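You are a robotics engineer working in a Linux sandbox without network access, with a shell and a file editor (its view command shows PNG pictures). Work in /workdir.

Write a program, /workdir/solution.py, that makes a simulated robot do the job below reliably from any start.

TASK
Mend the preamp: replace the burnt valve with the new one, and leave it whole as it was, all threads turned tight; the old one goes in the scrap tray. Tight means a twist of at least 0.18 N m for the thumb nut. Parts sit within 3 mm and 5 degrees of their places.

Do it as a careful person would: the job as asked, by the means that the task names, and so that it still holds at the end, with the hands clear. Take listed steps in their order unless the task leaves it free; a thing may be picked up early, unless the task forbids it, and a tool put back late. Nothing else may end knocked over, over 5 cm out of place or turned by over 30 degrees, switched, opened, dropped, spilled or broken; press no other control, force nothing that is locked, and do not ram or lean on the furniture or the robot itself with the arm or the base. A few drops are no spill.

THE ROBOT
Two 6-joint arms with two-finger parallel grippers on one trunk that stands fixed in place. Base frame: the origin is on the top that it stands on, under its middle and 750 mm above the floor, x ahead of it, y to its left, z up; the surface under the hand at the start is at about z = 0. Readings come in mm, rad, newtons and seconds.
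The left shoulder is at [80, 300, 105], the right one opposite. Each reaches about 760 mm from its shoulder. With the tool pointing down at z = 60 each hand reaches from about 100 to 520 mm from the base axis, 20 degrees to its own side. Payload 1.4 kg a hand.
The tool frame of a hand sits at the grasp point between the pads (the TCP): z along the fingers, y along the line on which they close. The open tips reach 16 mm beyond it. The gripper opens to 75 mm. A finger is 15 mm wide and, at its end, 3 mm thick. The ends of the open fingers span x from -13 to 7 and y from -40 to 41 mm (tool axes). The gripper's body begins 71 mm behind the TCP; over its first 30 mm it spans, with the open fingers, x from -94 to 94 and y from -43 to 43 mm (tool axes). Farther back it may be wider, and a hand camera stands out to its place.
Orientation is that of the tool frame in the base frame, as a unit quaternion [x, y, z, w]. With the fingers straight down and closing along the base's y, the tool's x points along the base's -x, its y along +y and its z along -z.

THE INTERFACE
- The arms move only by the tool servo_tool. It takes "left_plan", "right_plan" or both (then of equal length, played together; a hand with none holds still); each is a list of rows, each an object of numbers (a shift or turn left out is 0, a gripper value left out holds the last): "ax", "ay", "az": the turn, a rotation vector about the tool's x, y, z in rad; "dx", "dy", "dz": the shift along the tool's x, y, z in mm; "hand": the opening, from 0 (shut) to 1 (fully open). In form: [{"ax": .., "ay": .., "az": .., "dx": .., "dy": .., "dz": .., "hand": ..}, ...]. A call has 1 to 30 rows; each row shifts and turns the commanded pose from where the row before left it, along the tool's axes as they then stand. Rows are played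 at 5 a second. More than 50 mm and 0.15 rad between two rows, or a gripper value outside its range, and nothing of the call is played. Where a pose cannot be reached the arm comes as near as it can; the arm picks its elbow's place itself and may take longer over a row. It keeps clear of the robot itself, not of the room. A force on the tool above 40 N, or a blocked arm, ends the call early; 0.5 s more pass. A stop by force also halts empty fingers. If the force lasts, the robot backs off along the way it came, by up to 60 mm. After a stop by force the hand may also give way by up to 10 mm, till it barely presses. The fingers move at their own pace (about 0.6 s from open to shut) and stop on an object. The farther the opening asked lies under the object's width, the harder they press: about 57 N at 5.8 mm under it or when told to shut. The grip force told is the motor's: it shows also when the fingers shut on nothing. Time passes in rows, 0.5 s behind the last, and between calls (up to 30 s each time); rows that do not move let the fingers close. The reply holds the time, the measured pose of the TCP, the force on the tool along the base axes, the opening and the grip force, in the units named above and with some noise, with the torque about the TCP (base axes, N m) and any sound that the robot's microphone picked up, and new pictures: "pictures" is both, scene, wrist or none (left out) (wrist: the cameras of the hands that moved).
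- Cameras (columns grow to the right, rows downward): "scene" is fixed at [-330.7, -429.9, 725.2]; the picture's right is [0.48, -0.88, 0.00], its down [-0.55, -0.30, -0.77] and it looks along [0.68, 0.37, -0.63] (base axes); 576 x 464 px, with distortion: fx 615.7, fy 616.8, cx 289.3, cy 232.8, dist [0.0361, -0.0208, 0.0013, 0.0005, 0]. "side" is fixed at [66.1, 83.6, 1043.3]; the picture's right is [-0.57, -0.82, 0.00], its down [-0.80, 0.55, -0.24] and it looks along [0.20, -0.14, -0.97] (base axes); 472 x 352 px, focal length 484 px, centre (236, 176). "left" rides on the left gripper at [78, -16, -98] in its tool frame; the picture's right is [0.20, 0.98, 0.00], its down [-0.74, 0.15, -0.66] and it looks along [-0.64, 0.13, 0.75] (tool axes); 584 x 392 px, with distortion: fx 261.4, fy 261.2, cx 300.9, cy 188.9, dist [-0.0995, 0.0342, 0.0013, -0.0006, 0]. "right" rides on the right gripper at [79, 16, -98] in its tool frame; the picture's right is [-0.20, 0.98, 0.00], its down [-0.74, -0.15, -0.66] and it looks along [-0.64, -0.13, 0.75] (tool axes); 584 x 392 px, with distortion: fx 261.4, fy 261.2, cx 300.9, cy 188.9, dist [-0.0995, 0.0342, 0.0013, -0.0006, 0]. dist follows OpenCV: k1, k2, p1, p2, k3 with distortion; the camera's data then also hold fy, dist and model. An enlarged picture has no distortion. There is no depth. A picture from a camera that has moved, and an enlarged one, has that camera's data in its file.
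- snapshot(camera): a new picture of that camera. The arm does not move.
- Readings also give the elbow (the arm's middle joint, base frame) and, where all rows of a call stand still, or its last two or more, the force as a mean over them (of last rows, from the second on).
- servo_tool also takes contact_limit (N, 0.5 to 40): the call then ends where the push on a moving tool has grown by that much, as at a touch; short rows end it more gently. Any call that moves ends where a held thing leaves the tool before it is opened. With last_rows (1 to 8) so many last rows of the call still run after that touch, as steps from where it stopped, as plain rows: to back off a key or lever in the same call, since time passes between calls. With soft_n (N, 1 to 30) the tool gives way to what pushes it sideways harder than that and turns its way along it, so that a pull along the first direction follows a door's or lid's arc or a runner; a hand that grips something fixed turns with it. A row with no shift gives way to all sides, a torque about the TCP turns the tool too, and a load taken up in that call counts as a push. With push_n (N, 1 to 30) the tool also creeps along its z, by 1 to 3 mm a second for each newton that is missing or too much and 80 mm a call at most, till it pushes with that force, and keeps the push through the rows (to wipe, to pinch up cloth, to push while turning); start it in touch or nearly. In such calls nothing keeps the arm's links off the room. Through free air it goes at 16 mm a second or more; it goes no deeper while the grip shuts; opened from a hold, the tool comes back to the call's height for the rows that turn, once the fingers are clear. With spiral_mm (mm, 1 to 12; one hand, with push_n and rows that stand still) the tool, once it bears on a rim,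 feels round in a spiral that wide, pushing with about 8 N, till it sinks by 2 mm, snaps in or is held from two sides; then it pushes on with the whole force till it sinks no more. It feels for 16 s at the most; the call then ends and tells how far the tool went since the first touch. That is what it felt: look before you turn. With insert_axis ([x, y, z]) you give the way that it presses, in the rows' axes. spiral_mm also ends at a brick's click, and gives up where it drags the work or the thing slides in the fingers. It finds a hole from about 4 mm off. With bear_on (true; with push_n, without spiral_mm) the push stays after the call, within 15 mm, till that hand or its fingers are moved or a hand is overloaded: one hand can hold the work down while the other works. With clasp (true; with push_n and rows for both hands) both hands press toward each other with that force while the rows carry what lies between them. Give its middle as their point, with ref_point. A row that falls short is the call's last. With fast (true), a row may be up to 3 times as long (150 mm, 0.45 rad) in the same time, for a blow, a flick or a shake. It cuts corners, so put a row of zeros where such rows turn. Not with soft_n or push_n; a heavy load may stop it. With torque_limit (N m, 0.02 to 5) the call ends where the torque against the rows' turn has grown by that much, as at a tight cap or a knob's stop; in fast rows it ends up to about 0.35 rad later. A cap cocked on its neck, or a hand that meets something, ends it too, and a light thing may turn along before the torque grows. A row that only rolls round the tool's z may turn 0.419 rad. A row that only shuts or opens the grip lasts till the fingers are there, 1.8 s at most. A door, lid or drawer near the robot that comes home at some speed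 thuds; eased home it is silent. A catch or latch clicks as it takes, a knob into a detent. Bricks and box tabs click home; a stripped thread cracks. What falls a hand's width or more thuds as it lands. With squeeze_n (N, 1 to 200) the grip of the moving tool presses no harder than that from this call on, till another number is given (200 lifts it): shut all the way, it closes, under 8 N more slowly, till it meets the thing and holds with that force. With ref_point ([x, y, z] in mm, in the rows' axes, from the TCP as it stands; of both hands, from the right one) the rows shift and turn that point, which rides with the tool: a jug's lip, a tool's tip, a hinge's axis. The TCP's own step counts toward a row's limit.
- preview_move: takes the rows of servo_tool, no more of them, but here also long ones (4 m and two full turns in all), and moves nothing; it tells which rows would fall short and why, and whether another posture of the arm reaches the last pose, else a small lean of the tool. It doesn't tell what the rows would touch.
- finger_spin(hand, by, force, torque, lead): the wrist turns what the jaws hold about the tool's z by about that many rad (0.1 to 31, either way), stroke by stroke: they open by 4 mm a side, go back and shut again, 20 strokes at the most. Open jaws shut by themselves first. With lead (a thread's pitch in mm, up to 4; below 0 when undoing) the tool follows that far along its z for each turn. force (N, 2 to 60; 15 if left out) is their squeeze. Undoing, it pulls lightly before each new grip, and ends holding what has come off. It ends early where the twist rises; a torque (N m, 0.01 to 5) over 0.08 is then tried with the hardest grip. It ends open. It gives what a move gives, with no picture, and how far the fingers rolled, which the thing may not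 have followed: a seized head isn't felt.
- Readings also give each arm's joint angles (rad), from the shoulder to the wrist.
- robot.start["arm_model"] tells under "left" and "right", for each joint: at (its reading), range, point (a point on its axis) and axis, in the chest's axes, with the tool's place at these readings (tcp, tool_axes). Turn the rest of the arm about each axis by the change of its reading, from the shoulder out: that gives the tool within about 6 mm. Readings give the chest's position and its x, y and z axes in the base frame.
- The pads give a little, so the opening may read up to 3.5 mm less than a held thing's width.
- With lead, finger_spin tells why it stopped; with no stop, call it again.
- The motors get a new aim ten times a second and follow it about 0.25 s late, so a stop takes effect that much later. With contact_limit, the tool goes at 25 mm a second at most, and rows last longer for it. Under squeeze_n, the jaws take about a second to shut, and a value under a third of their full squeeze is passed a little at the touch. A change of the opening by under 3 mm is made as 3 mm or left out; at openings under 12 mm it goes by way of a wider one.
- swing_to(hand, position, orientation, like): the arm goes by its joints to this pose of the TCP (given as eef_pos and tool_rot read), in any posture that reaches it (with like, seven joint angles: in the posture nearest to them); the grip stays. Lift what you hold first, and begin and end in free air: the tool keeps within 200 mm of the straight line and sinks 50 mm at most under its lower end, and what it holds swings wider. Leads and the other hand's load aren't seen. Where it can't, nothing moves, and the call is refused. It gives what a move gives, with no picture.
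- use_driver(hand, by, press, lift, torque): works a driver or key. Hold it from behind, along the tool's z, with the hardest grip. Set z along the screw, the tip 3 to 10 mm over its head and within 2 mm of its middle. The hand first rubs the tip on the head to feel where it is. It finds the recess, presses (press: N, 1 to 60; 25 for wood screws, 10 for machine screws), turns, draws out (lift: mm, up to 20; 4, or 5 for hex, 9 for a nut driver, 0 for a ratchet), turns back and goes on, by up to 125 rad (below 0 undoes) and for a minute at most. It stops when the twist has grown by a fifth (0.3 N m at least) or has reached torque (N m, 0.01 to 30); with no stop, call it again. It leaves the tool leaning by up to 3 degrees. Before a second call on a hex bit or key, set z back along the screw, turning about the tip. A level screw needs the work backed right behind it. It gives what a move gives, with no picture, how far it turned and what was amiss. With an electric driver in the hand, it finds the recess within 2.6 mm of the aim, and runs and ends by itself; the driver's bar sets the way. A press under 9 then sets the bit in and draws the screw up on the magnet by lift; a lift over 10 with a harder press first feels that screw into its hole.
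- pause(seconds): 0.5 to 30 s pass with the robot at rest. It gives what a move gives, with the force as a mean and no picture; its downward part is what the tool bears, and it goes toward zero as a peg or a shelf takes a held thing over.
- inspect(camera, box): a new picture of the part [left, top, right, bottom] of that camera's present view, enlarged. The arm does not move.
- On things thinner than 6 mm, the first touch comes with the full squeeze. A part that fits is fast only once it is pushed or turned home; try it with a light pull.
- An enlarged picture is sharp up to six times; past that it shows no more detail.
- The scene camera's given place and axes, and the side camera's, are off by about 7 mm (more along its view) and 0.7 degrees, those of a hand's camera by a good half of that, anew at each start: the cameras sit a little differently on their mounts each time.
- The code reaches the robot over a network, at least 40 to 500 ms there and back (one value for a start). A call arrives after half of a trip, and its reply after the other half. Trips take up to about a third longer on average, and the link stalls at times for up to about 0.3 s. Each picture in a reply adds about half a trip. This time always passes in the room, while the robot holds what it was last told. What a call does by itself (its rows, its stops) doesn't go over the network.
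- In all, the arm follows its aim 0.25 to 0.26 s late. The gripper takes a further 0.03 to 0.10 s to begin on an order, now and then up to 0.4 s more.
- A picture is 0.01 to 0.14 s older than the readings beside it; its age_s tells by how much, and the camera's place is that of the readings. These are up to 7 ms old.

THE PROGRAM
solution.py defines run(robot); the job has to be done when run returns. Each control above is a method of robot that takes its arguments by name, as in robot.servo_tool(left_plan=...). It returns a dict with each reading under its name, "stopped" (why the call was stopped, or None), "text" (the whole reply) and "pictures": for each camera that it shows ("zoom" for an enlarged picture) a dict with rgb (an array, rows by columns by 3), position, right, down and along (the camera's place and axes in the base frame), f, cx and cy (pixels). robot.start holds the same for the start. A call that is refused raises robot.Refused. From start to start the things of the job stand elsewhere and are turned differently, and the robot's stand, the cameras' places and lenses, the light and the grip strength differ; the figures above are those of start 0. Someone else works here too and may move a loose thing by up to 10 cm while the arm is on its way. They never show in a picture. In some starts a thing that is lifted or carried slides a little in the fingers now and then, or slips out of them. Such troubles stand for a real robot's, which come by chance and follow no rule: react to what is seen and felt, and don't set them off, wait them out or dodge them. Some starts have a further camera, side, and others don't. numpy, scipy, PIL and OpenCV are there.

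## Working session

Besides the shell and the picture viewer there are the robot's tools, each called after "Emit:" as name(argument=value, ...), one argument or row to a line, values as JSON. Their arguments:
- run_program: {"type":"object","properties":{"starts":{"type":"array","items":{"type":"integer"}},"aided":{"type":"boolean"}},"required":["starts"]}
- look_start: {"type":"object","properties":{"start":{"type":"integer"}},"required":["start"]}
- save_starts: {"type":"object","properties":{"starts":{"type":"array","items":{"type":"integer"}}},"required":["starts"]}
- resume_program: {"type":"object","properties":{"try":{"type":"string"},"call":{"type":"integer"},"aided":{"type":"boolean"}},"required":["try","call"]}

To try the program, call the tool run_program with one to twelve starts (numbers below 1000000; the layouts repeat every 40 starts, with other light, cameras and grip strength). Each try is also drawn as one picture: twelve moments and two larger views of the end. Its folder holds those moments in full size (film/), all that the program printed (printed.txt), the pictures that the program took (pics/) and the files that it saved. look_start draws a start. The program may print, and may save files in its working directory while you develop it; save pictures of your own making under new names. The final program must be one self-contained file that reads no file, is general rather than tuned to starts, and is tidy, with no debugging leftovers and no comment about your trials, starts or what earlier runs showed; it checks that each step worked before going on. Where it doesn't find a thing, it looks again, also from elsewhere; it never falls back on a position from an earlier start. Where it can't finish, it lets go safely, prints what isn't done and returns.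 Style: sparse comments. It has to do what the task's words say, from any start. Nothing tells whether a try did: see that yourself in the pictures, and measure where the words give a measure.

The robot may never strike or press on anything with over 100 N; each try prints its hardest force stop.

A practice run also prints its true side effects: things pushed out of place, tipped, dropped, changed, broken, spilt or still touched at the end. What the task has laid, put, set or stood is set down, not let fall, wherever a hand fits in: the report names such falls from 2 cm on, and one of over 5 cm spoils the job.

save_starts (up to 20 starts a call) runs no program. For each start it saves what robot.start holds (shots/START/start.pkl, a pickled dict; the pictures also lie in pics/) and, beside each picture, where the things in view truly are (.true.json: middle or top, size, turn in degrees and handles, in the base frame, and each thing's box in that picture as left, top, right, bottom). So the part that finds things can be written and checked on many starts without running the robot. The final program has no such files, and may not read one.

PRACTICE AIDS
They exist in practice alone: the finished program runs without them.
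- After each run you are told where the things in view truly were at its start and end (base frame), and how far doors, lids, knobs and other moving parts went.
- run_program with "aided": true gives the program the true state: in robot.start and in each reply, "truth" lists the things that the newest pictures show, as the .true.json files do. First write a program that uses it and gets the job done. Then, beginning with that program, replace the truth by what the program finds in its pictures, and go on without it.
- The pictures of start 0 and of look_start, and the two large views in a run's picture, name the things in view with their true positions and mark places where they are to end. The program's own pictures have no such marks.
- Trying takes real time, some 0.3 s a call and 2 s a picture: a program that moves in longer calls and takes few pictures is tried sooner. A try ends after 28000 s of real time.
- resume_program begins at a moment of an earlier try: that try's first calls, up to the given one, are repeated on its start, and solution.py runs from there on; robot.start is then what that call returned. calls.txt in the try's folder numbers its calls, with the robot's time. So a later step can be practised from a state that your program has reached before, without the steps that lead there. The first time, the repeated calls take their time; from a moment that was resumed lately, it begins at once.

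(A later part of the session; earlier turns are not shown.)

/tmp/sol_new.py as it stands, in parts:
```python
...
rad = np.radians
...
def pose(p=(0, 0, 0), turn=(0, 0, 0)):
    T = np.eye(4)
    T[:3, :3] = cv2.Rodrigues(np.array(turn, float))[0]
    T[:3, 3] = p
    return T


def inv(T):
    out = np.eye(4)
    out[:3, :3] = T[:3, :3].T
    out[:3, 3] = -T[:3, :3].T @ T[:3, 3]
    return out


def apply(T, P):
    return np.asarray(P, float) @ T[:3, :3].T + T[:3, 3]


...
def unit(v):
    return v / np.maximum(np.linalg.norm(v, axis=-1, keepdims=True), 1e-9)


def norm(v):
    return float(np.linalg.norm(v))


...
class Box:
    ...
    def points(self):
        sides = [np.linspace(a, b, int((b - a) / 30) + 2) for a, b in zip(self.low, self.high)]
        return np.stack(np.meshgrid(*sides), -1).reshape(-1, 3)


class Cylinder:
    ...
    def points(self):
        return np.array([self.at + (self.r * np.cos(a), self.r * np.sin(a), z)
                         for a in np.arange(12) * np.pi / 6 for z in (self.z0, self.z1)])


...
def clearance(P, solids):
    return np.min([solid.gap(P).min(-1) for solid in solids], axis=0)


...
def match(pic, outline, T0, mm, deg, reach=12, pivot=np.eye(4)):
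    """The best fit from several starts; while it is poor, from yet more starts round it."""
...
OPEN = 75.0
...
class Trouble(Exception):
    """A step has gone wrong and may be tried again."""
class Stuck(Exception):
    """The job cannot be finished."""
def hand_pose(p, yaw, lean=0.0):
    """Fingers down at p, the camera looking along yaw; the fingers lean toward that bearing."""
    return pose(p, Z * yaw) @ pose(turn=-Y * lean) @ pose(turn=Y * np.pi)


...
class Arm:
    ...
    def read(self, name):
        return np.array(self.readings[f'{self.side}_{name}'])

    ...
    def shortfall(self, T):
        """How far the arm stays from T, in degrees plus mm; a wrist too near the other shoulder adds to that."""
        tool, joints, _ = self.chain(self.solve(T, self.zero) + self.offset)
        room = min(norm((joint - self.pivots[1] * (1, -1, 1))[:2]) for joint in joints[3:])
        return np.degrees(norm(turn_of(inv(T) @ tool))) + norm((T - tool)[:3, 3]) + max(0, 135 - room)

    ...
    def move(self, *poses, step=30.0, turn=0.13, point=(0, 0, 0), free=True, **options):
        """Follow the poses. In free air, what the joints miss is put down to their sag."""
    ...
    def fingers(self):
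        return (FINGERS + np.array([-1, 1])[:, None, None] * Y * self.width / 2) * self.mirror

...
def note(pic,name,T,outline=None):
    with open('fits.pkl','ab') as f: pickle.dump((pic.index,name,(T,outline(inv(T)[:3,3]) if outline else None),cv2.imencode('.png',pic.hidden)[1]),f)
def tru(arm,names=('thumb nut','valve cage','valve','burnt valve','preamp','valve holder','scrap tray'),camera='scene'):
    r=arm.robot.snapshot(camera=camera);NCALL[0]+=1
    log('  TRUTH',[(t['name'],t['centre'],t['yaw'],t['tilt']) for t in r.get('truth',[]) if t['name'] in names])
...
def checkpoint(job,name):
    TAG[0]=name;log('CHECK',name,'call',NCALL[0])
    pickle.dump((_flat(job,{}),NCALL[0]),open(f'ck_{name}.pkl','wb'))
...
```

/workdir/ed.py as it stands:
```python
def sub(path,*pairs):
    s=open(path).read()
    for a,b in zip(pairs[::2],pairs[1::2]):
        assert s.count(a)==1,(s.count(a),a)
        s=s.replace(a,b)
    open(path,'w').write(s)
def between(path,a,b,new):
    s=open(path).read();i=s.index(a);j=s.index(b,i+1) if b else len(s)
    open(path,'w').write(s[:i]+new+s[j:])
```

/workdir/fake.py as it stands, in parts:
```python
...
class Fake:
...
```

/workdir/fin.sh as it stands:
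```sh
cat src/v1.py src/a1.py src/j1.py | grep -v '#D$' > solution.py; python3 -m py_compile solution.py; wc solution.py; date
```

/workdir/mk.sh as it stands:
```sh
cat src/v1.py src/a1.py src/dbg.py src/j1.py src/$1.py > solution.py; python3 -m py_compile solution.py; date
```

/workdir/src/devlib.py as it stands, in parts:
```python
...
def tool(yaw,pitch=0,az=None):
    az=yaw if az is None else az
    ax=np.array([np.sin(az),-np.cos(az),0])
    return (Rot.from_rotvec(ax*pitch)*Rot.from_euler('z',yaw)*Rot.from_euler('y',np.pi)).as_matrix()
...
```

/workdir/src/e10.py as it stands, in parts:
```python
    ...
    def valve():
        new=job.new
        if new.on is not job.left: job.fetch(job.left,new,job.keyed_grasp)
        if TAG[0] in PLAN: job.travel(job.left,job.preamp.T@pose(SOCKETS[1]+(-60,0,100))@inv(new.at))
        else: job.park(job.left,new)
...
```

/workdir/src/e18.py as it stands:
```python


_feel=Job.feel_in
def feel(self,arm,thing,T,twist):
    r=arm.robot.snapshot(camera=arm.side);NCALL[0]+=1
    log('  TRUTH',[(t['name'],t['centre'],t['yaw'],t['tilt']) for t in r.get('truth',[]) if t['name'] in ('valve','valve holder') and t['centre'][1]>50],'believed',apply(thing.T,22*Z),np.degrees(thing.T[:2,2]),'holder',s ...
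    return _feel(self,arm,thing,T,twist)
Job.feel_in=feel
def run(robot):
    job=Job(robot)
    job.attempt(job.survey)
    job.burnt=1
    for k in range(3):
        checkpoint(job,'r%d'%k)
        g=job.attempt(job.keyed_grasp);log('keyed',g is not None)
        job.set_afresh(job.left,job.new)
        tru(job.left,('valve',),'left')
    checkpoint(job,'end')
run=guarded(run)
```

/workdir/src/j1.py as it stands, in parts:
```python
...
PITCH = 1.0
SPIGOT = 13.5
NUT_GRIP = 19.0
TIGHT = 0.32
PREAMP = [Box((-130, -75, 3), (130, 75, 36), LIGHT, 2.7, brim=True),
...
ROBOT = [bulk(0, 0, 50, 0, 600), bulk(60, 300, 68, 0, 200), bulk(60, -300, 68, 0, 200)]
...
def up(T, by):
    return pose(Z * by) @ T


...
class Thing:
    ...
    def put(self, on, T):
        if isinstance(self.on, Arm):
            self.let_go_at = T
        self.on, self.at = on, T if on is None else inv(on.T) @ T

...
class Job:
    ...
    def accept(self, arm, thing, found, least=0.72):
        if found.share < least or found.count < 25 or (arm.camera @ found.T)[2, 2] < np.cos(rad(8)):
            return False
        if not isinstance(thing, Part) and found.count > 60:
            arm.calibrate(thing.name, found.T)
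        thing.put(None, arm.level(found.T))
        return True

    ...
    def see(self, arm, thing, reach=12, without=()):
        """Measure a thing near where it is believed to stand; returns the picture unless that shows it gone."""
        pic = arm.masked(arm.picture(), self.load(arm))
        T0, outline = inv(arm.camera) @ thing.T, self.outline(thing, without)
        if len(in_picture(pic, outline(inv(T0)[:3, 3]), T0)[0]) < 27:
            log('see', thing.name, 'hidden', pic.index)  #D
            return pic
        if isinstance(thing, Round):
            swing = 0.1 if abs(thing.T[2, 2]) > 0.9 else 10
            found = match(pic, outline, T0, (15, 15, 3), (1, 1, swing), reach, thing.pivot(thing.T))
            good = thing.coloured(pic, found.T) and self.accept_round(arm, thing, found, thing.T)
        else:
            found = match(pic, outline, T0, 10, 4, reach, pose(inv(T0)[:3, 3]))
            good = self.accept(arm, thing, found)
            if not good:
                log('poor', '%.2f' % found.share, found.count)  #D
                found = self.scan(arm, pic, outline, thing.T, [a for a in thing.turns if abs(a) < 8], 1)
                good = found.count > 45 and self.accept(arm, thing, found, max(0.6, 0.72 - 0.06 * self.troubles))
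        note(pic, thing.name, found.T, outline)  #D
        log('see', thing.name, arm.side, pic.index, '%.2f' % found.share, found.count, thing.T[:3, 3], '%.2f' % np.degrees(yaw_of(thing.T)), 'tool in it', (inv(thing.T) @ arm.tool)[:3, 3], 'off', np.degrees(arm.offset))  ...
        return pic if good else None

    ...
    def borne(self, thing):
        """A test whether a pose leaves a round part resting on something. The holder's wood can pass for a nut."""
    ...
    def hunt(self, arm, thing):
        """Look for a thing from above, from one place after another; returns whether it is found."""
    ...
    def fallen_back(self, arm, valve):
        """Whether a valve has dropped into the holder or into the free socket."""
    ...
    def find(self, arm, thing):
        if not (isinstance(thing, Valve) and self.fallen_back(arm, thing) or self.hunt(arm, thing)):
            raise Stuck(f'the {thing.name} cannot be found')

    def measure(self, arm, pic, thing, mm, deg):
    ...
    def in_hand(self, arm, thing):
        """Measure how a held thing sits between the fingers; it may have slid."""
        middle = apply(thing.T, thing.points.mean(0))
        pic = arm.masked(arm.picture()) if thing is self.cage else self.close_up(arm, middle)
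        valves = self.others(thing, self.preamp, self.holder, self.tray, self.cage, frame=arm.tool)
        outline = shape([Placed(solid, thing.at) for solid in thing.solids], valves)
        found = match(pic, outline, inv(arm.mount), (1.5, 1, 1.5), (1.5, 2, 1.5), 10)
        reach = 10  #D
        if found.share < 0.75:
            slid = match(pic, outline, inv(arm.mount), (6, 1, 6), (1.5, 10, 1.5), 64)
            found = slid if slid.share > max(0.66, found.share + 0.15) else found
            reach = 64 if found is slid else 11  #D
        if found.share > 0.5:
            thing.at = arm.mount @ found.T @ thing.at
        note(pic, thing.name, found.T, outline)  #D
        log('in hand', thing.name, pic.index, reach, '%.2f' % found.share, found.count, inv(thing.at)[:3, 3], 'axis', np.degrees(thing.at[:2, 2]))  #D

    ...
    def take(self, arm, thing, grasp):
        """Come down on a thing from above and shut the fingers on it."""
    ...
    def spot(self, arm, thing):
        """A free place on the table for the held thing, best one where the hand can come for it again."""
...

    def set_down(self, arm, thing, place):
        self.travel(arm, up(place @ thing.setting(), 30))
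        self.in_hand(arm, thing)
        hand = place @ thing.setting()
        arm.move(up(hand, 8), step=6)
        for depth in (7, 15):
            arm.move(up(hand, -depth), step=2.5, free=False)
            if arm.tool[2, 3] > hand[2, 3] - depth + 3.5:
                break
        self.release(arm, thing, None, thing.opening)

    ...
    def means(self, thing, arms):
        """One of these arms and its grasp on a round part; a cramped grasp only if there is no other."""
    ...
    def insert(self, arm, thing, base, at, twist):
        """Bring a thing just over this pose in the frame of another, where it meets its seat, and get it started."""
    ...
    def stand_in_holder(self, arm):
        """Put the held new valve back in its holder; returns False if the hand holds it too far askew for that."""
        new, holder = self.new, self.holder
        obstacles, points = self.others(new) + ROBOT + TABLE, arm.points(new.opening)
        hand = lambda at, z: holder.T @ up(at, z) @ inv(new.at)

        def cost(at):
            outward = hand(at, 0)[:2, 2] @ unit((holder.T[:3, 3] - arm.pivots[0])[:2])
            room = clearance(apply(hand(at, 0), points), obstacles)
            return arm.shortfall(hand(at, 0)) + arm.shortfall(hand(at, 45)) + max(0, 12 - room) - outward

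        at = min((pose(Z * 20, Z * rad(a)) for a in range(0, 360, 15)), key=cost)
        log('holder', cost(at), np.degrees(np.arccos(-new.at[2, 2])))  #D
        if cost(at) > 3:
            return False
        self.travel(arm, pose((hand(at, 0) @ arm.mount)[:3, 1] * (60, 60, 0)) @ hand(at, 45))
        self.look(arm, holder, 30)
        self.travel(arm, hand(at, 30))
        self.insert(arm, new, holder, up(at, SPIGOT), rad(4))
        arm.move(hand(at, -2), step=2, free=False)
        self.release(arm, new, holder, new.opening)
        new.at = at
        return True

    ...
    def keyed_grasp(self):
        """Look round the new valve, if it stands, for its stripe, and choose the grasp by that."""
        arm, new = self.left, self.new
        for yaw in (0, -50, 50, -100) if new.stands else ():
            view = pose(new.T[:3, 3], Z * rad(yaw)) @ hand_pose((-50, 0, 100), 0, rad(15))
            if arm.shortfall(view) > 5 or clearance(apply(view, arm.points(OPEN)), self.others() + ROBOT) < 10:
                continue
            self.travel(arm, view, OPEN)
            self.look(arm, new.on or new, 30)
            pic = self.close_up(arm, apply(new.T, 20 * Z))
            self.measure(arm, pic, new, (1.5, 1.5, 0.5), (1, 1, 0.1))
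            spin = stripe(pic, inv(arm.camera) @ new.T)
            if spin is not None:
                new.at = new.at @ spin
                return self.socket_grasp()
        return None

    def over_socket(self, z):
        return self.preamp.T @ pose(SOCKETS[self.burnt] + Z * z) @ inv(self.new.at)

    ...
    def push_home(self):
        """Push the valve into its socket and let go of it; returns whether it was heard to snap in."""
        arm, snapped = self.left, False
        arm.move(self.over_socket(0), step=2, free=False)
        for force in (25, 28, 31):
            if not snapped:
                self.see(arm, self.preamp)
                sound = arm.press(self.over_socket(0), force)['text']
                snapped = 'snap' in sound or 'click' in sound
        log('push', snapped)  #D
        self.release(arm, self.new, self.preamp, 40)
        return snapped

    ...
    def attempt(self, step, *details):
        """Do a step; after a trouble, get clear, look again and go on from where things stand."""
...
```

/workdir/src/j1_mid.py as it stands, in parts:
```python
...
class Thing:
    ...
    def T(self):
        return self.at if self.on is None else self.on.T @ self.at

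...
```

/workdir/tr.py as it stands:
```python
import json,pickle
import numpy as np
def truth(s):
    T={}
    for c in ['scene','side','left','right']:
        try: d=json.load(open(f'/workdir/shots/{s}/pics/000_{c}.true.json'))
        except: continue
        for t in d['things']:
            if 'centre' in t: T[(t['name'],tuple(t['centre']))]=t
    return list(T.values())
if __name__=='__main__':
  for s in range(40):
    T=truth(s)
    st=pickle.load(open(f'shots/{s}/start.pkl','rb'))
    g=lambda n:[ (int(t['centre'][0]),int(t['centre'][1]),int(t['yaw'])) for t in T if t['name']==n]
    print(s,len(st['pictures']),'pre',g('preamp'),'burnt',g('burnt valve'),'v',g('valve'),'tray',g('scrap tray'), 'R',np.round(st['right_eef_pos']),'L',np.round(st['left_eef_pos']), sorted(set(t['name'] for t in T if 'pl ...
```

```bash
cd /workdir && sh mk.sh e7 >/dev/null && cat > t_views.py <<'EOF'
from fake import *
log=lambda *a:None
import fake
fake.log=log
rows=[]
for n in range(40):
    r=Fake(n);job=Job(r);T=truth(n);t=[t for t in T if t['name']=='valve holder']
    if not t: t=[t for t in T if t['name']=='valve' and t['centre'][1]>50]
    if not t: continue
    t=t[0];arm=job.left;s=''
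    for dx in (0,-12):
      for p,lean in(((-50,0,100),15),((-25,0,105),5)):
        for yaw in (0,25,-25,50,-50):
            view=pose((t['centre'][0]+dx,t['centre'][1],20),Z*rad(yaw))@hand_pose(p,0,rad(lean))
            s+='.' if arm.shortfall(view)<=5 and clearance(apply(view,arm.points(OPEN)),ROBOT)>=10 else 'x'
        s+=' '
      s+='| '
    if 'x' in s: print(n,t['centre'][:2],t['yaw'],s)
EOF
python3 t_views.py
```

```text
0 [275.0, 204.0] -86.0 x.x.x ..... | x.x.x ..... | 
1 [285.0, 221.0] -101.0 x.x.. ..... | x.x.x ..... | 
2 [272.0, 177.0] -106.0 ..x.x ..... | ..x.x ..... | 
5 [285.0, 207.0] -66.0 x.x.. ..... | x.x.x ..... | 
6 [271.0, 208.0] -107.0 x.x.x ..... | x.x.x ..... | 
7 [280.0, 224.0] -89.0 x.x.. ..... | x.x.x ..... | 
8 [301.0, 227.0] -95.0 ..... ..... | x.x.. ..... | 
13 [287.0, 205.0] -74.0 ..... ..... | x.x.x ..... | 
14 [300.0, 209.0] -86.0 ..... ..... | x.... ..... | 
20 [288.0, 183.0] -82.0 ..... ..... | ....x ..... | 
21 [283.0, 202.0] -97.0 ..x.. ..... | x.x.x ..... | 
22 [277.0, 214.0] -64.0 x.x.. ..... | x.x.x ..... | 
23 [280.0, 189.0] -113.0 ..... ..... | ..x.x ..... | 
24 [287.0, 193.0] -62.0 ..... ..... | ..x.x ..... | 
27 [281.0, 239.0] -78.0 x.x.. ..... | x.x.. ..... | 
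28 [276.0, 159.0] -104.0 ..... ..... | ..x.x ..... | 
30 [283.0, 193.0] -64.0 ..... ..... | x.x.x ..... | 
32 [273.0, 217.0] -91.0 x.x.x ..... | x.x.x ..... | 
33 [271.0, 242.0] -101.0 x.x.. ..... | x.x.x x.... | 
34 [290.0, 238.0] -88.0 x.x.. ..... | x.x.. ..... | 
36 [282.0, 219.0] -85.0 x.x.. ..... | x.x.x ..... | 
37 [278.0, 232.0] -67.0 x.x.. ..... | x.x.x ..... | 
38 [278.0, 194.0] -124.0 ..x.x ..... | x.x.x ..... | 
```

```bash
cd /workdir && cp src/j1.py src/j1_043.py && cat > edit23.py <<'EOF'
from ed import *
p='src/j1.py'
sub(p,'''        """Measure how a held thing sits between the fingers; it may have slid."""
''','''        """Measure how a held thing sits between the fingers. It may have slid, but not just along the line of sight."""
''','''            found = slid if slid.share > max(0.66, found.share + 0.15) else found
''','''            was, now = (apply(T, thing.at[:3, 3]) for T in (inv(arm.mount), slid.T))
            along, across = (now - was) @ unit(was), norm(np.cross(now - was, unit(was)))
            if slid.share > max(0.66, found.share + 0.15) and abs(along) < 4 + 1.5 * across:
                found = slid
''','''    def set_down(self, arm, thing, place):
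''','''    def touch_down(self, arm, hand):
        """Lower the hand to this pose and on, until what it holds is borne."""
        for depth in (7, 15):
            arm.move(up(hand, -depth), step=2.5, free=False)
            if arm.tool[2, 3] > hand[2, 3] - depth + 3.5:
                break

    def set_down(self, arm, thing, place):
''','''        arm.move(up(hand, 8), step=6)
        for depth in (7, 15):
            arm.move(up(hand, -depth), step=2.5, free=False)
            if arm.tool[2, 3] > hand[2, 3] - depth + 3.5:
                break
''','''        arm.move(up(hand, 8), step=6)
        self.touch_down(arm, hand)
''','''        arm.move(hand(at, -2), step=2, free=False)
''','''        self.touch_down(arm, hand(at, 0))
''','for yaw in (0, -50, 50, -100) if','for yaw in (0, 25, -50, 50, -100) if',
'''        if not (isinstance(thing, Valve) and self.fallen_back(arm, thing) or self.hunt(arm, thing)):
            raise Stuck(f'the {thing.name} cannot be found')
''','''        if isinstance(thing, Valve) and self.fallen_back(arm, thing) or self.hunt(arm, thing):
            return
        if thing is not self.holder or self.new.on is not thing:
            raise Stuck(f'the {thing.name} cannot be found')
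        # The holder looks different without its valve.
        self.new.put(None, self.new.T)
        self.new.lost = True
        self.find(arm, thing)
''','''        good = self.accept(arm, thing, found)
        note(pic, thing.name, found.T, outline)  #D
        log('seek',''','''        good = self.accept(arm, thing, found)  #D
        note(pic, thing.name, found.T, outline)  #D
        log('seek',''')
EOF
python3 edit23.py; grep -n "def seek(self" -A12 src/j1.py | cut -c1-150; cat fin.sh
```

```text
240:    def seek(self, arm, thing, near):
241-        """Search the present view for a large thing on the table, round this pose."""
242-        pic = arm.masked(arm.picture(), self.load(arm))
243-        outline = self.outline(thing, screened=False)
244-        found = self.scan(arm, pic, outline, near, thing.turns, 3)
245-        good = self.accept(arm, thing, found)  #D
246-        note(pic, thing.name, found.T, outline)  #D
247-        log('seek', thing.name, arm.side, pic.index, '%.2f' % found.share, found.count, good and thing.T[:3, 3], good and np.degrees(yaw_of(thing.
248-        return good
249-
250-    def borne(self, thing):
251-        """A test whether a pose leaves a round part resting on something. The holder's wood can pass for a nut."""
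252-        solids, wood = self.others(thing, self.tray, *self.load(self.busy)) + TABLE, [Placed(HOLDER[0], self.holder.T)]
cat src/v1.py src/a1.py src/j1.py | grep -v '#D$' > solution.py; python3 -m py_compile solution.py; wc solution.py; date
```

```bash
cd /workdir && python3 - <<'EOF'
from ed import *
sub('src/j1.py','''        return good

    def borne''','''        return good  #D
        return self.accept(arm, thing, found)

    def borne''')
EOF
python3 - <<'EOF'
s=open('/workdir/src/e18.py').read()
s=s.replace('''    for k in range(3):
        checkpoint''','''    for k in range(2):
        checkpoint''').replace('''    checkpoint(job,'end')
''','''    checkpoint(job,'out')
    arm,new=job.left,job.new
    def out():
        _,g=job.means(new,[arm]);job.take(arm,new,g);arm.move(up(arm.tool,35),step=5)
        job.set_down(arm,new,job.spot(arm,new))
    job.attempt(out)
    tru(arm,('valve',),'left')
    new.on,new.at,new.let_go_at=job.holder,pose(Z*20),None
    checkpoint(job,'belief')
    def again():
        if new.on is job.holder: job.keyed_grasp()
    job.attempt(again)
    log('AFTER',new.on and new.on.name,apply(new.T,22*Z),new.T[2,2])
    tru(arm,('valve',),'left')
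    checkpoint(job,'end')
''')
open('/workdir/src/e19.py','w').write(s)
EOF
sh mk.sh e19
```

```text
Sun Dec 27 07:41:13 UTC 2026
```

Emit:
run_program(
  starts=[606,632,638,633],
  aided=true,
)

```text
start 606: the program ran to its end; ended at 428 s after 174 calls; force stops 0; side effects: none; picture: runs/049_start606/film.png
truly, at the start (base frame, mm): preamp middle [307.0, -150.0, 64.0], turned -91.0 degrees; valve cage middle [308.0, -110.0, 75.0], turned -91.0 degrees; valve middle [308.0, -84.0, 73.0], turned -91.0 degrees; valve middle [271.0, 208.0, 42.0], turned -107.0 degrees; thumb nut middle [309.0, -49.0, 121.0], turned -91.0 degrees; thumb nut middle [306.0, -171.0, 121.0], turned -91.0 degrees; burnt valve middle [307.0, -136.0, 73.0], turned -91.0 degrees; scrap tray inside top [261.0, -365.0, 4.0], turned -93.0 degrees; green plug middle [452.0, 309.0, 7.0], turned -90.0 degrees; red lead middle [334.0, 329.0, 4.0]; green plug middle [452.0, 349.0, 7.0], turned -90.0 degrees; blue lead middle [334.0, 389.0, 4.0]; red plug middle [242.0, 309.0, 7.0], turned -90.0 degrees; valve holder middle [271.0, 208.0, 10.0], turned -107.0 degrees; green lead middle [545.0, 329.0, 4.0]; red plug middle [242.0, 349.0, 7.0], turned -90.0 degrees
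truly, at the end (base frame, mm): preamp middle [307.0, -150.0, 64.0], turned -91.0 degrees; valve cage middle [308.0, -110.0, 75.0], turned -91.0 degrees; valve middle [308.0, -84.0, 73.0], turned -91.0 degrees; valve middle [281.0, 56.0, 15.0], turned -122.0 degrees; thumb nut middle [309.0, -49.0, 121.0], turned -91.0 degrees; thumb nut middle [306.0, -171.0, 121.0], turned -91.0 degrees; burnt valve middle [307.0, -136.0, 73.0], turned -91.0 degrees; scrap tray inside top [261.0, -365.0, 4.0], turned -93.0 degrees; valve holder middle [271.0, 209.0, 10.0], turned -107.0 degrees; scrap tray middle [261.0, -365.0, 15.0], turned -93.0 degrees; red plug middle [242.0, 309.0, 7.0], turned -90.0 degrees; white plug middle [242.0, -461.0, 7.0], turned -90.0 degrees; red lead middle [334.0, 329.0, 4.0]; red plug middle [242.0, 349.0, 7.0], turned -90.0 degrees; leaflet middle [591.0, -97.0, 133.0], turned -88.0 degrees; white plug middle [242.0, -501.0, 7.0], turned -90.0 degrees

start 632: the program ran to its end; ended at 551 s after 233 calls; force stops 0; side effects: none; picture: runs/049_start632/film.png
truly, at the start (base frame, mm): preamp middle [303.0, -150.0, 64.0], turned -94.0 degrees; valve cage middle [306.0, -110.0, 75.0], turned -94.0 degrees; valve middle [308.0, -84.0, 73.0], turned -94.0 degrees; valve middle [273.0, 217.0, 42.0], turned -91.0 degrees; thumb nut middle [311.0, -49.0, 121.0], turned -94.0 degrees; thumb nut middle [302.0, -171.0, 121.0], turned -94.0 degrees; burnt valve middle [304.0, -136.0, 73.0], turned -94.0 degrees; scrap tray inside top [304.0, -375.0, 4.0], turned -90.0 degrees; green plug middle [452.0, 309.0, 7.0], turned -90.0 degrees; red lead middle [334.0, 329.0, 4.0]; green plug middle [452.0, 349.0, 7.0],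 turned -90.0 degrees; blue lead middle [334.0, 389.0, 4.0]; scrap tray middle [304.0, -375.0, 15.0], turned -90.0 degrees; valve holder middle [273.0, 217.0, 10.0], turned -91.0 degrees; red plug middle [242.0, 309.0, 7.0], turned -90.0 degrees; red plug middle [242.0, 349.0, 7.0], turned -90.0 degrees
truly, at the end (base frame, mm): preamp middle [303.0, -150.0, 64.0], turned -94.0 degrees; valve cage middle [306.0, -110.0, 75.0], turned -94.0 degrees; valve middle [308.0, -84.0, 73.0], turned -94.0 degrees; valve middle [243.0, 57.0, 15.0], turned 84.0 degrees; thumb nut middle [311.0, -49.0, 121.0], turned -94.0 degrees; thumb nut middle [302.0, -171.0, 121.0], turned -94.0 degrees; burnt valve middle [304.0, -136.0, 73.0], turned -94.0 degrees; scrap tray inside top [304.0, -375.0, 4.0], turned -90.0 degrees; valve holder middle [272.0, 217.0, 10.0], turned -91.0 degrees; red plug middle [242.0, 309.0, 7.0], turned -90.0 degrees; scrap tray middle [304.0, -375.0, 15.0], turned -90.0 degrees; red plug middle [242.0, 349.0, 7.0], turned -90.0 degrees; red lead middle [334.0, 329.0, 4.0]; blue plug middle [242.0, 369.0, 7.0], turned -90.0 degrees; white plug middle [242.0, -461.0, 7.0], turned -90.0 degrees; blue plug middle [242.0, 409.0, 7.0], turned -90.0 degrees

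start 638: the program ran to its end; ended at 269 s after 143 calls; force stops 0; side effects: none; picture: runs/049_start638/film.png
truly, at the start (base frame, mm): preamp middle [228.0, -141.0, 64.0], turned -88.0 degrees; valve cage middle [227.0, -101.0, 75.0], turned -88.0 degrees; valve middle [226.0, -75.0, 73.0], turned -88.0 degrees; valve middle [278.0, 194.0, 42.0], turned -124.0 degrees; thumb nut middle [225.0, -40.0, 121.0], turned -88.0 degrees; thumb nut middle [229.0, -162.0, 121.0], turned -88.0 degrees; burnt valve middle [228.0, -127.0, 73.0], turned -88.0 degrees; scrap tray inside top [276.0, -368.0, 4.0], turned -86.0 degrees; green plug middle [452.0, 309.0, 7.0], turned -90.0 degrees; red lead middle [334.0, 329.0, 4.0]; green plug middle [452.0, 349.0, 7.0], turned -90.0 degrees; blue lead middle [334.0, 389.0, 4.0]; scrap tray middle [276.0, -368.0, 15.0], turned -86.0 degrees; red plug middle [242.0, 309.0, 7.0], turned -90.0 degrees; valve holder middle [278.0, 194.0, 10.0], turned -124.0 degrees; green lead middle [545.0, 329.0, 4.0]
truly, at the end (base frame, mm): preamp middle [228.0, -141.0, 64.0], turned -88.0 degrees; valve cage middle [227.0, -101.0, 75.0], turned -88.0 degrees; valve middle [226.0, -75.0, 73.0], turned -88.0 degrees; valve middle [305.0, 87.0, 15.0], turned 155.0 degrees; thumb nut middle [225.0, -40.0, 121.0], turned -88.0 degrees; thumb nut middle [229.0, -162.0, 121.0], turned -88.0 degrees; burnt valve middle [228.0, -127.0, 73.0], turned -88.0 degrees; scrap tray inside top [276.0, -368.0, 4.0], turned -86.0 degrees; valve holder middle [277.0, 194.0, 10.0], turned -124.0 degrees; scrap tray middle [276.0, -368.0, 15.0], turned -86.0 degrees; red plug middle [242.0, 309.0, 7.0], turned -90.0 degrees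; red lead middle [334.0, 329.0, 4.0]; green plug middle [452.0, 309.0, 7.0], turned -90.0 degrees; leaflet middle [580.0, -52.0, 133.0], turned -89.0 degrees; red plug middle [242.0, 349.0, 7.0], turned -90.0 degrees; white plug middle [242.0, -461.0, 7.0], turned -90.0 degrees

start 633: the program ran to its end; ended at 282 s after 146 calls; force stops 0; side effects: none; picture: runs/049_start633/film.png
truly, at the start (base frame, mm): preamp middle [280.0, -143.0, 64.0], turned -73.0 degrees; valve cage middle [268.0, -104.0, 75.0], turned -73.0 degrees; valve middle [271.0, 242.0, 42.0], turned -101.0 degrees; thumb nut middle [250.0, -46.0, 121.0], turned -73.0 degrees; thumb nut middle [286.0, -163.0, 121.0], turned -73.0 degrees; scrap tray inside top [300.0, -368.0, 4.0], turned -90.0 degrees; green plug middle [452.0, 309.0, 7.0], turned -90.0 degrees; red lead middle [334.0, 329.0, 4.0]; green plug middle [452.0, 349.0, 7.0], turned -90.0 degrees; blue lead middle [334.0, 389.0, 4.0]; scrap tray middle [300.0, -368.0, 15.0], turned -90.0 degrees; valve holder middle [271.0, 242.0, 10.0], turned -101.0 degrees; red plug middle [242.0, 309.0, 7.0], turned -90.0 degrees; green lead middle [545.0, 329.0, 4.0]; red plug middle [242.0, 349.0, 7.0], turned -90.0 degrees; blue plug middle [242.0, 369.0, 7.0], turned -90.0 degrees
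truly, at the end (base frame, mm): preamp middle [280.0, -143.0, 64.0], turned -73.0 degrees; valve cage middle [268.0, -104.0, 75.0], turned -73.0 degrees; valve middle [261.0, -79.0, 73.0], turned -73.0 degrees; valve middle [234.0, 75.0, 15.0], turned -91.0 degrees; thumb nut middle [250.0, -46.0, 121.0], turned -73.0 degrees; thumb nut middle [286.0, -163.0, 121.0], turned -73.0 degrees; burnt valve middle [276.0, -129.0, 73.0], turned -73.0 degrees; scrap tray inside top [300.0, -368.0, 4.0], turned -90.0 degrees; valve holder middle [269.0, 242.0, 10.0], turned -101.0 degrees; red plug middle [242.0, 309.0, 7.0], turned -90.0 degrees; scrap tray middle [300.0, -368.0, 15.0], turned -90.0 degrees; red plug middle [242.0, 349.0, 7.0], turned -90.0 degrees; red lead middle [334.0, 329.0, 4.0]; blue plug middle [242.0, 369.0, 7.0], turned -90.0 degrees; blue lead middle [334.0, 389.0, 4.0]; blue plug middle [242.0, 409.0, 7.0], turned -90.0 degrees
```

```bash
cd /workdir && for r in runs/049*; do echo == $r; grep -E "CHECK|TRUTH|keyed|^holder|^stripe|^feel|TROUBLE|SLIP|AFTER|Trace|^in hand.* (64|11) |^seek valve holder" $r/log.txt | sed -E "s/\('(preamp|valve cage|scrap tray|thumb nut|burnt valve)'[^)]*\),? ?//g; s/\('valve', \[[0-9.]+, -[^)]*\),? ?//; s/ off \[.*//; s/\.0\b//g; s/  +/ /g" | cut -c1-130 | awk '/^seek valve holder/{n++; if(n>1 && $8=="False"){k++;next}} {if(k){print "   (" k " failed seeks)";k=0}; print}'; done
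```

```text
== runs/049_start606
seek valve holder left 4 0.94 109 [260.03 207.45 -0. ] -110.12746439720111
CHECK r0 call 11
stripe 3.4 off axis -51 -0.3
keyed False
in hand new valve 10 11 0.61 28 [ 1.09 0.74 40.15] axis [-0.86 0.38]
holder -0.016267740249896048 0.9377859424529188
in hand new valve 13 11 0.67 31 [ 0.9 0.69 40.43] axis [-0.94 0.44]
in hand new valve 15 11 0.65 30 [ 0.82 0.56 40.68] axis [-1.11 0.61]
 TRUTH [('valve', [271, 210, 61], -92, 1), ('valve holder', [271, 208, 10], -107, 0)] believed [265.1 212.75 59.6 ] [ 0.5 -0.09] h
feel 0 [-1. -1.95 -4.47]
 TRUTH [('valve', [333, 82, 15], -171, 93), ('valve holder', [271, 209, 10], -107, 0), ]
 TRUTH [('valve', [333, 82, 15], -171, 93)]
CHECK r1 call 44
TROUBLE Trouble('the valve holder is not where it was')
 TRUTH [('valve', [333, 82, 15], -171, 93), ('valve holder', [271, 209, 10], -107, 0), ]
   (9 failed seeks)
seek valve holder left 26 0.90 63 [255.14 205.2 0. ] -105.41093154727272
keyed False
in hand new valve 44 11 0.71 27 [-5.81 0.28 35.3 ] axis [55.26 -0.19]
holder 28.31593199620794 74.6765908382785
 TRUTH [('valve', [281, 58, 15], -123, 93), ('valve holder', [271, 209, 10], -107, 0), ]
 TRUTH [('valve', [281, 58, 15], -123, 93)]
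CHECK out call 116
in hand new valve 56 11 0.73 27 [-2.92 0.52 36.77] axis [45.92 -1.42]
in hand new valve 57 11 0.74 28 [-2.88 0.13 36.69] axis [46. -2.11]
 TRUTH [('valve', [281, 56, 15], -122, 93)]
CHECK belief call 136
TROUBLE Trouble('the valve holder is not where it was')
 TRUTH [('valve', [281, 56, 15], -122, 93), ('valve holder', [271, 209, 10], -107, 0), ]
   (9 failed seeks)
seek valve holder left 68 0.91 64 [272.31 212.57 0. ] -106.720941311074
AFTER None [275.18 60.13 15.83] -0.06975647374412533
 TRUTH [('valve', [281, 56, 15], -122, 93)]
CHECK end call 174
== runs/049_start632
seek valve holder left 4 0.89 103 [262.88 223.61 0. ] -90.54672761073105
CHECK r0 call 11
stripe 6.3 off axis -39 -0.6
keyed False
in hand new valve 10 11 0.54 25 [ 0.53 0.45 40.94] axis [0.62 0.42]
holder -0.011624507265485936 0.7495797234365457
in hand new valve 15 11 0.67 31 [ 0.81 0.43 40.84] axis [0.81 0.85]
in hand new valve 17 11 0.74 34 [ 0.78 0.37 40.95] axis [0.76 0.92]
 TRUTH [('valve', [273, 211, 56], -166, 2), ('valve holder', [273, 217, 10], -91, 0)] believed [294.94 205.47 59.58] [ 0.16 -0.01]
feel 0 [-1.07 0.35 0.99]
feel 2 [-2.29 -0.1 0.87]
feel 3.5 [-2.41 1.78 0.62]
feel 5 [-1.51 1.32 0.37]
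in hand new valve 19 11 0.69 31 [ 0.81 0.35 41.11] axis [1.31 0.97]
in hand new valve 21 11 0.67 30 [ 0.88 0.33 41.08] axis [1.4 1.03]
 TRUTH [('valve', [271, 216, 61], -166, 1), ('valve holder', [273, 216, 10], -91, 0)] believed [284.66 220.51 60.79] [ 0.05 -0.08]
feel 0 [ 0.53 -0.66 -3.16]
feel 2 [ 1.03 -0.68 -7.76]
 TRUTH [('valve', [271, 217, 42], -167, 0), ('valve holder', [272, 216, 10], -91, 0)]
 TRUTH [('valve', [271, 217, 42], -167, 0)]
CHECK r1 call 78
stripe 0.5 off axis -31 74.2
stripe 7.4 off axis -34 -1.5
keyed False
in hand new valve 32 64 0.78 35 [ 0.67 -2.23 41.93] axis [-1.68 0.81]
holder -0.032537886136596764 1.8670829516055902
in hand new valve 35 11 0.74 34 [ 0.5 -1.42 42.35] axis [0.56 1.28]
 TRUTH [('valve', [270, 218, 64], -154, 2), ('valve holder', [272, 216, 10], -91, 0)] believed [290.76 223.37 61.1 ] [-0.11 0.2 ] 
feel 0 [ 1.21 -0.13 -5.41]
 TRUTH [('valve', [373, 122, 15], 37, 93), ('valve holder', [272, 217, 10], -91, 0)]
 TRUTH [('valve', [373, 122, 15], 37, 93)]
CHECK out call 115
TROUBLE Trouble('the valve holder is not where it was')
 TRUTH [('valve', [373, 122, 15], 37, 93), ('valve holder', [272, 217, 10], -91, 0)]
   (9 failed seeks)
seek valve holder left 50 0.86 60 [298.41 224.62 0. ] -91.98624717943522
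 TRUTH [('valve', [243, 57, 15], 84, 93)]
CHECK belief call 195
TROUBLE Trouble('the valve holder is not where it was')
 TRUTH [('valve', [243, 57, 15], 84, 93), ('valve holder', [272, 217, 10], -91, 0), ]
   (9 failed seeks)
seek valve holder left 94 0.94 66 [290.88 223.63 -0. ] -90.86428195562655
AFTER None [269.03 58.16 -6.81] -0.06975647374412532
 TRUTH [('valve', [243, 57, 15], 84, 93)]
CHECK end call 233
== runs/049_start633
seek valve holder left 4 0.82 95 [293.96 227.45 -0. ] -102.73411694217391
CHECK r0 call 11
stripe 6 off axis -43 -0.8
keyed False
in hand new valve 10 64 0.84 38 [-1.18 -1.62 44.31] axis [-0.9 0.03]
holder -0.015734493191944476 0.9039721188854734
 TRUTH [('valve', [269, 242, 64], -56, 1), ('valve holder', [271, 242, 10], -101, 0)] believed [276.66 237.88 61.19] [-0.18 0.28] 
feel 0 [-1.03 -0.97 -7.72]
 TRUTH [('valve', [270, 243, 42], -55, 0), ('valve holder', [270, 242, 10], -101, 0)]
 TRUTH [('valve', [270, 243, 42], -55, 0)]
CHECK r1 call 44
stripe 6 off axis 3 0.9
keyed False
in hand new valve 20 11 0.74 35 [ 3.21 -0.27 41.44] axis [ 3.49 -0.25]
holder -0.03498177087151923 3.5006924510812554
in hand new valve 27 11 0.72 34 [ 1.4 0.08 38.89] axis [-1.41 -0.01]
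 TRUTH [('valve', [270, 242, 59], 109, 0), ('valve holder', [270, 242, 10], -101, 0)] believed [274.87 238.67 59.34] [0.18 0.14] h
feel 0 [ 0.25 0.59 -7.5 ]
 TRUTH [('valve', [269, 242, 42], 109, 0), ('valve holder', [270, 242, 10], -101, 0)]
 TRUTH [('valve', [269, 242, 42], 109, 0)]
CHECK out call 91
in hand new valve 32 11 0.71 32 [-1.5 -0.06 41.59] axis [3.54 0.47]
 TRUTH [('valve', [234, 75, 15], -91, 95)]
CHECK belief call 108
TROUBLE Trouble('the valve holder is not where it was')
 TRUTH [('valve', [234, 75, 15], -91, 95), ('valve holder', [269, 242, 10], -101, 0), ]
   (9 failed seeks)
seek valve holder left 44 0.99 69 [266.14 234.06 -0. ] -100.06575759145444
AFTER None [240.13 70.81 13.79] -0.06975647374412533
 TRUTH [('valve', [234, 75, 15], -91, 95)]
CHECK end call 146
== runs/049_start638
seek valve holder left 4 0.94 109 [269.11 192.49 -0. ] -123.29942906065361
CHECK r0 call 11
stripe 5.7 off axis -44 -0.6
keyed False
in hand new valve 10 11 0.67 29 [-0.34 -0.44 40.06] axis [-0.7 0.28]
holder -0.013092493357492654 0.7568409759867881
 TRUTH [('valve', [278, 194, 61], -109, 1), ('valve holder', [278, 194, 10], -124, 0)] believed [281.48 192.86 60.57] [0.17 0.13] 
feel 0 [ 0.28 -1.4 -5.73]
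 TRUTH [('valve', [278, 194, 42], -108, 0), ('valve holder', [278, 194, 10], -124, 0)]
 TRUTH [('valve', [278, 194, 42], -108, 0)]
CHECK r1 call 43
stripe 7.8 off axis -25 0.2
keyed False
in hand new valve 20 11 0.73 33 [ 0.23 0.28 40.93] axis [-0.81 -0.32]
holder -0.015106375653752597 0.8717680641503678
 TRUTH [('valve', [277, 195, 61], -49, 1), ('valve holder', [278, 194, 10], -124, 0)] believed [278.25 196.32 60.05] [-0.15 0.08] 
feel 0 [ 0.71 -0.08 -6.97]
 TRUTH [('valve', [278, 195, 42], -48, 0), ('valve holder', [278, 194, 10], -124, 0)]
 TRUTH [('valve', [278, 195, 42], -48, 0)]
CHECK out call 87
in hand new valve 32 11 0.68 30 [ 0.88 0.21 40.6 ] axis [-0.67 -0.3 ]
 TRUTH [('valve', [305, 87, 15], 155, 95)]
CHECK belief call 105
TROUBLE Trouble('the valve holder is not where it was')
 TRUTH [('valve', [305, 87, 15], 155, 95), ('valve holder', [277, 194, 10], -124, 0), ]
   (9 failed seeks)
seek valve holder left 44 1.00 70 [279.97 194.2 -0. ] -125.58050919138692
AFTER None [306.46 91.88 15.46] -0.06975647374412533
 TRUTH [('valve', [305, 87, 15], 155, 95)]
CHECK end call 143
```

```bash
cd /workdir && cat > t_depth.py <<'EOF'
import re,glob,numpy as np
num=r'(-?[\d.]+)'
rows=[]
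for f in sorted(glob.glob('runs/0[234]*/log.txt')):
    z=None;seen=[];feel=[]
    for l in open(f):
        m=re.match(r'in hand new valve .*?\[\s*%s\s+%s\s+%s\s*\]'%(num,num,num),l)
        if m: z=float(m[3]);seen=[];feel=[]
        m=re.match(r'see preamp left .*tool in it \[\s*%s\s+%s\s+%s\s*\]'%(num,num,num),l)
        if m and z: seen.append(round(float(m[3])-z-51.5,1))
        m=re.match(r'feel \S+ \[\s*%s\s+%s\s+%s\s*\]'%(num,num,num),l)
        if m: feel.append(float(m[3]))
        if l.startswith('push') : rows.append((f[5:-8],feel,seen,l.strip()));z=None
h=np.array([r[2][0] for r in rows if r[2]]);print(len(h),np.percentile(h,[0,5,50,95,100]))
print('in',np.percentile([r[1][-1] for r in rows if r[1]],[0,5,50,95,100]),'not in',np.percentile(sum((r[1][:-1] for r in rows),[]),[0,5,50,95,100]))
for r in rows:
    if not r[2] or r[2][0]>4.5 or 'True' not in r[3] or len(r[2])>1: print(r)
EOF
python3 t_depth.py; awk '/^feel 0 \[-1. +-1.95/{f=1} f&&n++<7' runs/049_start606/log.txt | cut -c1-130; awk '/^feel 0 \[ 0.28 +-1.4/{f=1} f&&n++<7' runs/049_start638/log.txt | cut -c1-130
```

```text
38 [1.3   1.585 1.9   2.16  3.4  ]
in [-8.11  -7.326 -6.44  -5.109 -5.09 ] not in [-9.98  -8.038 -4.15   2.307  2.73 ]
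('025_start107', [-6.27, 2.24, 2.64, 2.25, 2.31, 2.37, -5.21, -0.69, -8.11], [], 'push 36 [-12.    -0.09  50.77] [-0.66 -0.82  0.12]')
('031_start275', [-6.84], [1.3, 0.9, 0.9], 'push False')
('031_start275', [-6.12, 1.66, -5.58, -6.42], [1.7, 1.6], 'push True')
feel 0 [-1.   -1.95 -4.47]
  39 left_=7 t 89.5 rt 132 [263.4 212.1  69.1] F [ 0.8 -1.1 16.3] T [0.06 0.11 0.  ] w 26.6 34.0 lag [-0.1  2.1  2.8 -3.9  0.   0.
  40 left_=1 t 90.8 rt 133 [263.  212.3  69.4] F [-1.   0.9  4.8] T [-0.01 -0.02 -0.01] w 26.6 33.2 lag [-0.1  0.6  0.7 -0.6  0.  
  41 left_=1 squee=200 t 92.1 rt 135 [262.6 212.9  67.7] F [-0.3  0.4  0.1] T [ 0.03  0.05 -0.01] w 45.6 0.1 lag [-0.1  0.7  0.2 -
  42 left_=7 t 94.5 rt 136 [263.7 211.8 117.3] F [-0.3  0.4 -0.1] T [-0.01  0.04 -0.01] w 45.6 0.0 lag [-0.1 -0.6 -0.3  0.1 -0.4  
miss 1.6
  TRUTH [('preamp', [307.0, -150.0, 64.0], -91.0, 0), ('valve cage', [308.0, -110.0, 75.0], -91.0, 0), ('valve', [308.0, -84.0, 73
feel 0 [ 0.28 -1.4  -5.73]
  38 left_=6 t 71.2 rt 115 [280.3 193.7  59.9] F [-0.2 -0.8  6.7] T [0.06 0.05 0.03] w 26.8 33.6 lag [-0.   1.   1.7 -2.   0.4  0.
  39 left_=1 t 72.1 rt 117 [279.9 193.9  60. ] F [ 0.6 -0.1  3.5] T [0.04 0.01 0.02] w 26.8 33.7 lag [-0.   0.6  0.6 -0.5  0.4  0.
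  40 left_=1 squee=200 t 73.3 rt 118 [279.9 194.1  60. ] F [0.2 0.4 0.2] T [ 0.01  0.07 -0.05] w 46.0 0.0 lag [-0.   0.6  0.6 -0.5
  41 left_=6 t 75.2 rt 119 [280.7 192.9 107.6] F [-0.1  0.2 -1. ] T [-0.03 -0.01  0.01] w 46.0 0.1 lag [-0.1 -0.5 -0.4  0.4 -0.2 -
miss 1.3
  TRUTH [('preamp', [228.0, -141.0, 64.0], -88.0, 0), ('valve cage', [227.0, -101.0, 75.0], -88.0, 0), ('valve', [226.0, -75.0, 73
```

```bash
cd /workdir && cat > edit24.py <<'EOF'
from ed import *
p='src/j1.py'
sub(p,'''        self.insert(arm, new, holder, up(at, SPIGOT), rad(4))
        self.touch_down(arm, hand(at, 0))
''','''        self.insert(arm, new, holder, up(at, PINS), rad(4))
        self.touch_down(arm, hand(at, 0))
        log('down', arm.tool[2, 3] - hand(at, 0)[2, 3])  #D
        if arm.tool[2, 3] > hand(at, 5)[2, 3]:
            raise Trouble('the new valve does not go down into its holder')
''','''        arm.move(self.over_socket(0), step=2, free=False)
        for force''','''        arm.move(self.over_socket(0), step=2, free=False)
        log('down', arm.tool[2, 3] - self.over_socket(0)[2, 3])  #D
        if arm.tool[2, 3] > self.over_socket(7)[2, 3]:
            raise Trouble('the new valve does not go down into its socket')
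        for force''','''SPIGOT = 13.5
''','''SPIGOT = 13.5
PINS = 10.5
''')
EOF
python3 edit24.py && sed -i 's/for k in range(3):/for k in range(4):/' src/e18.py && sh mk.sh e18
```

```text
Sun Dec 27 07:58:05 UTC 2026
```

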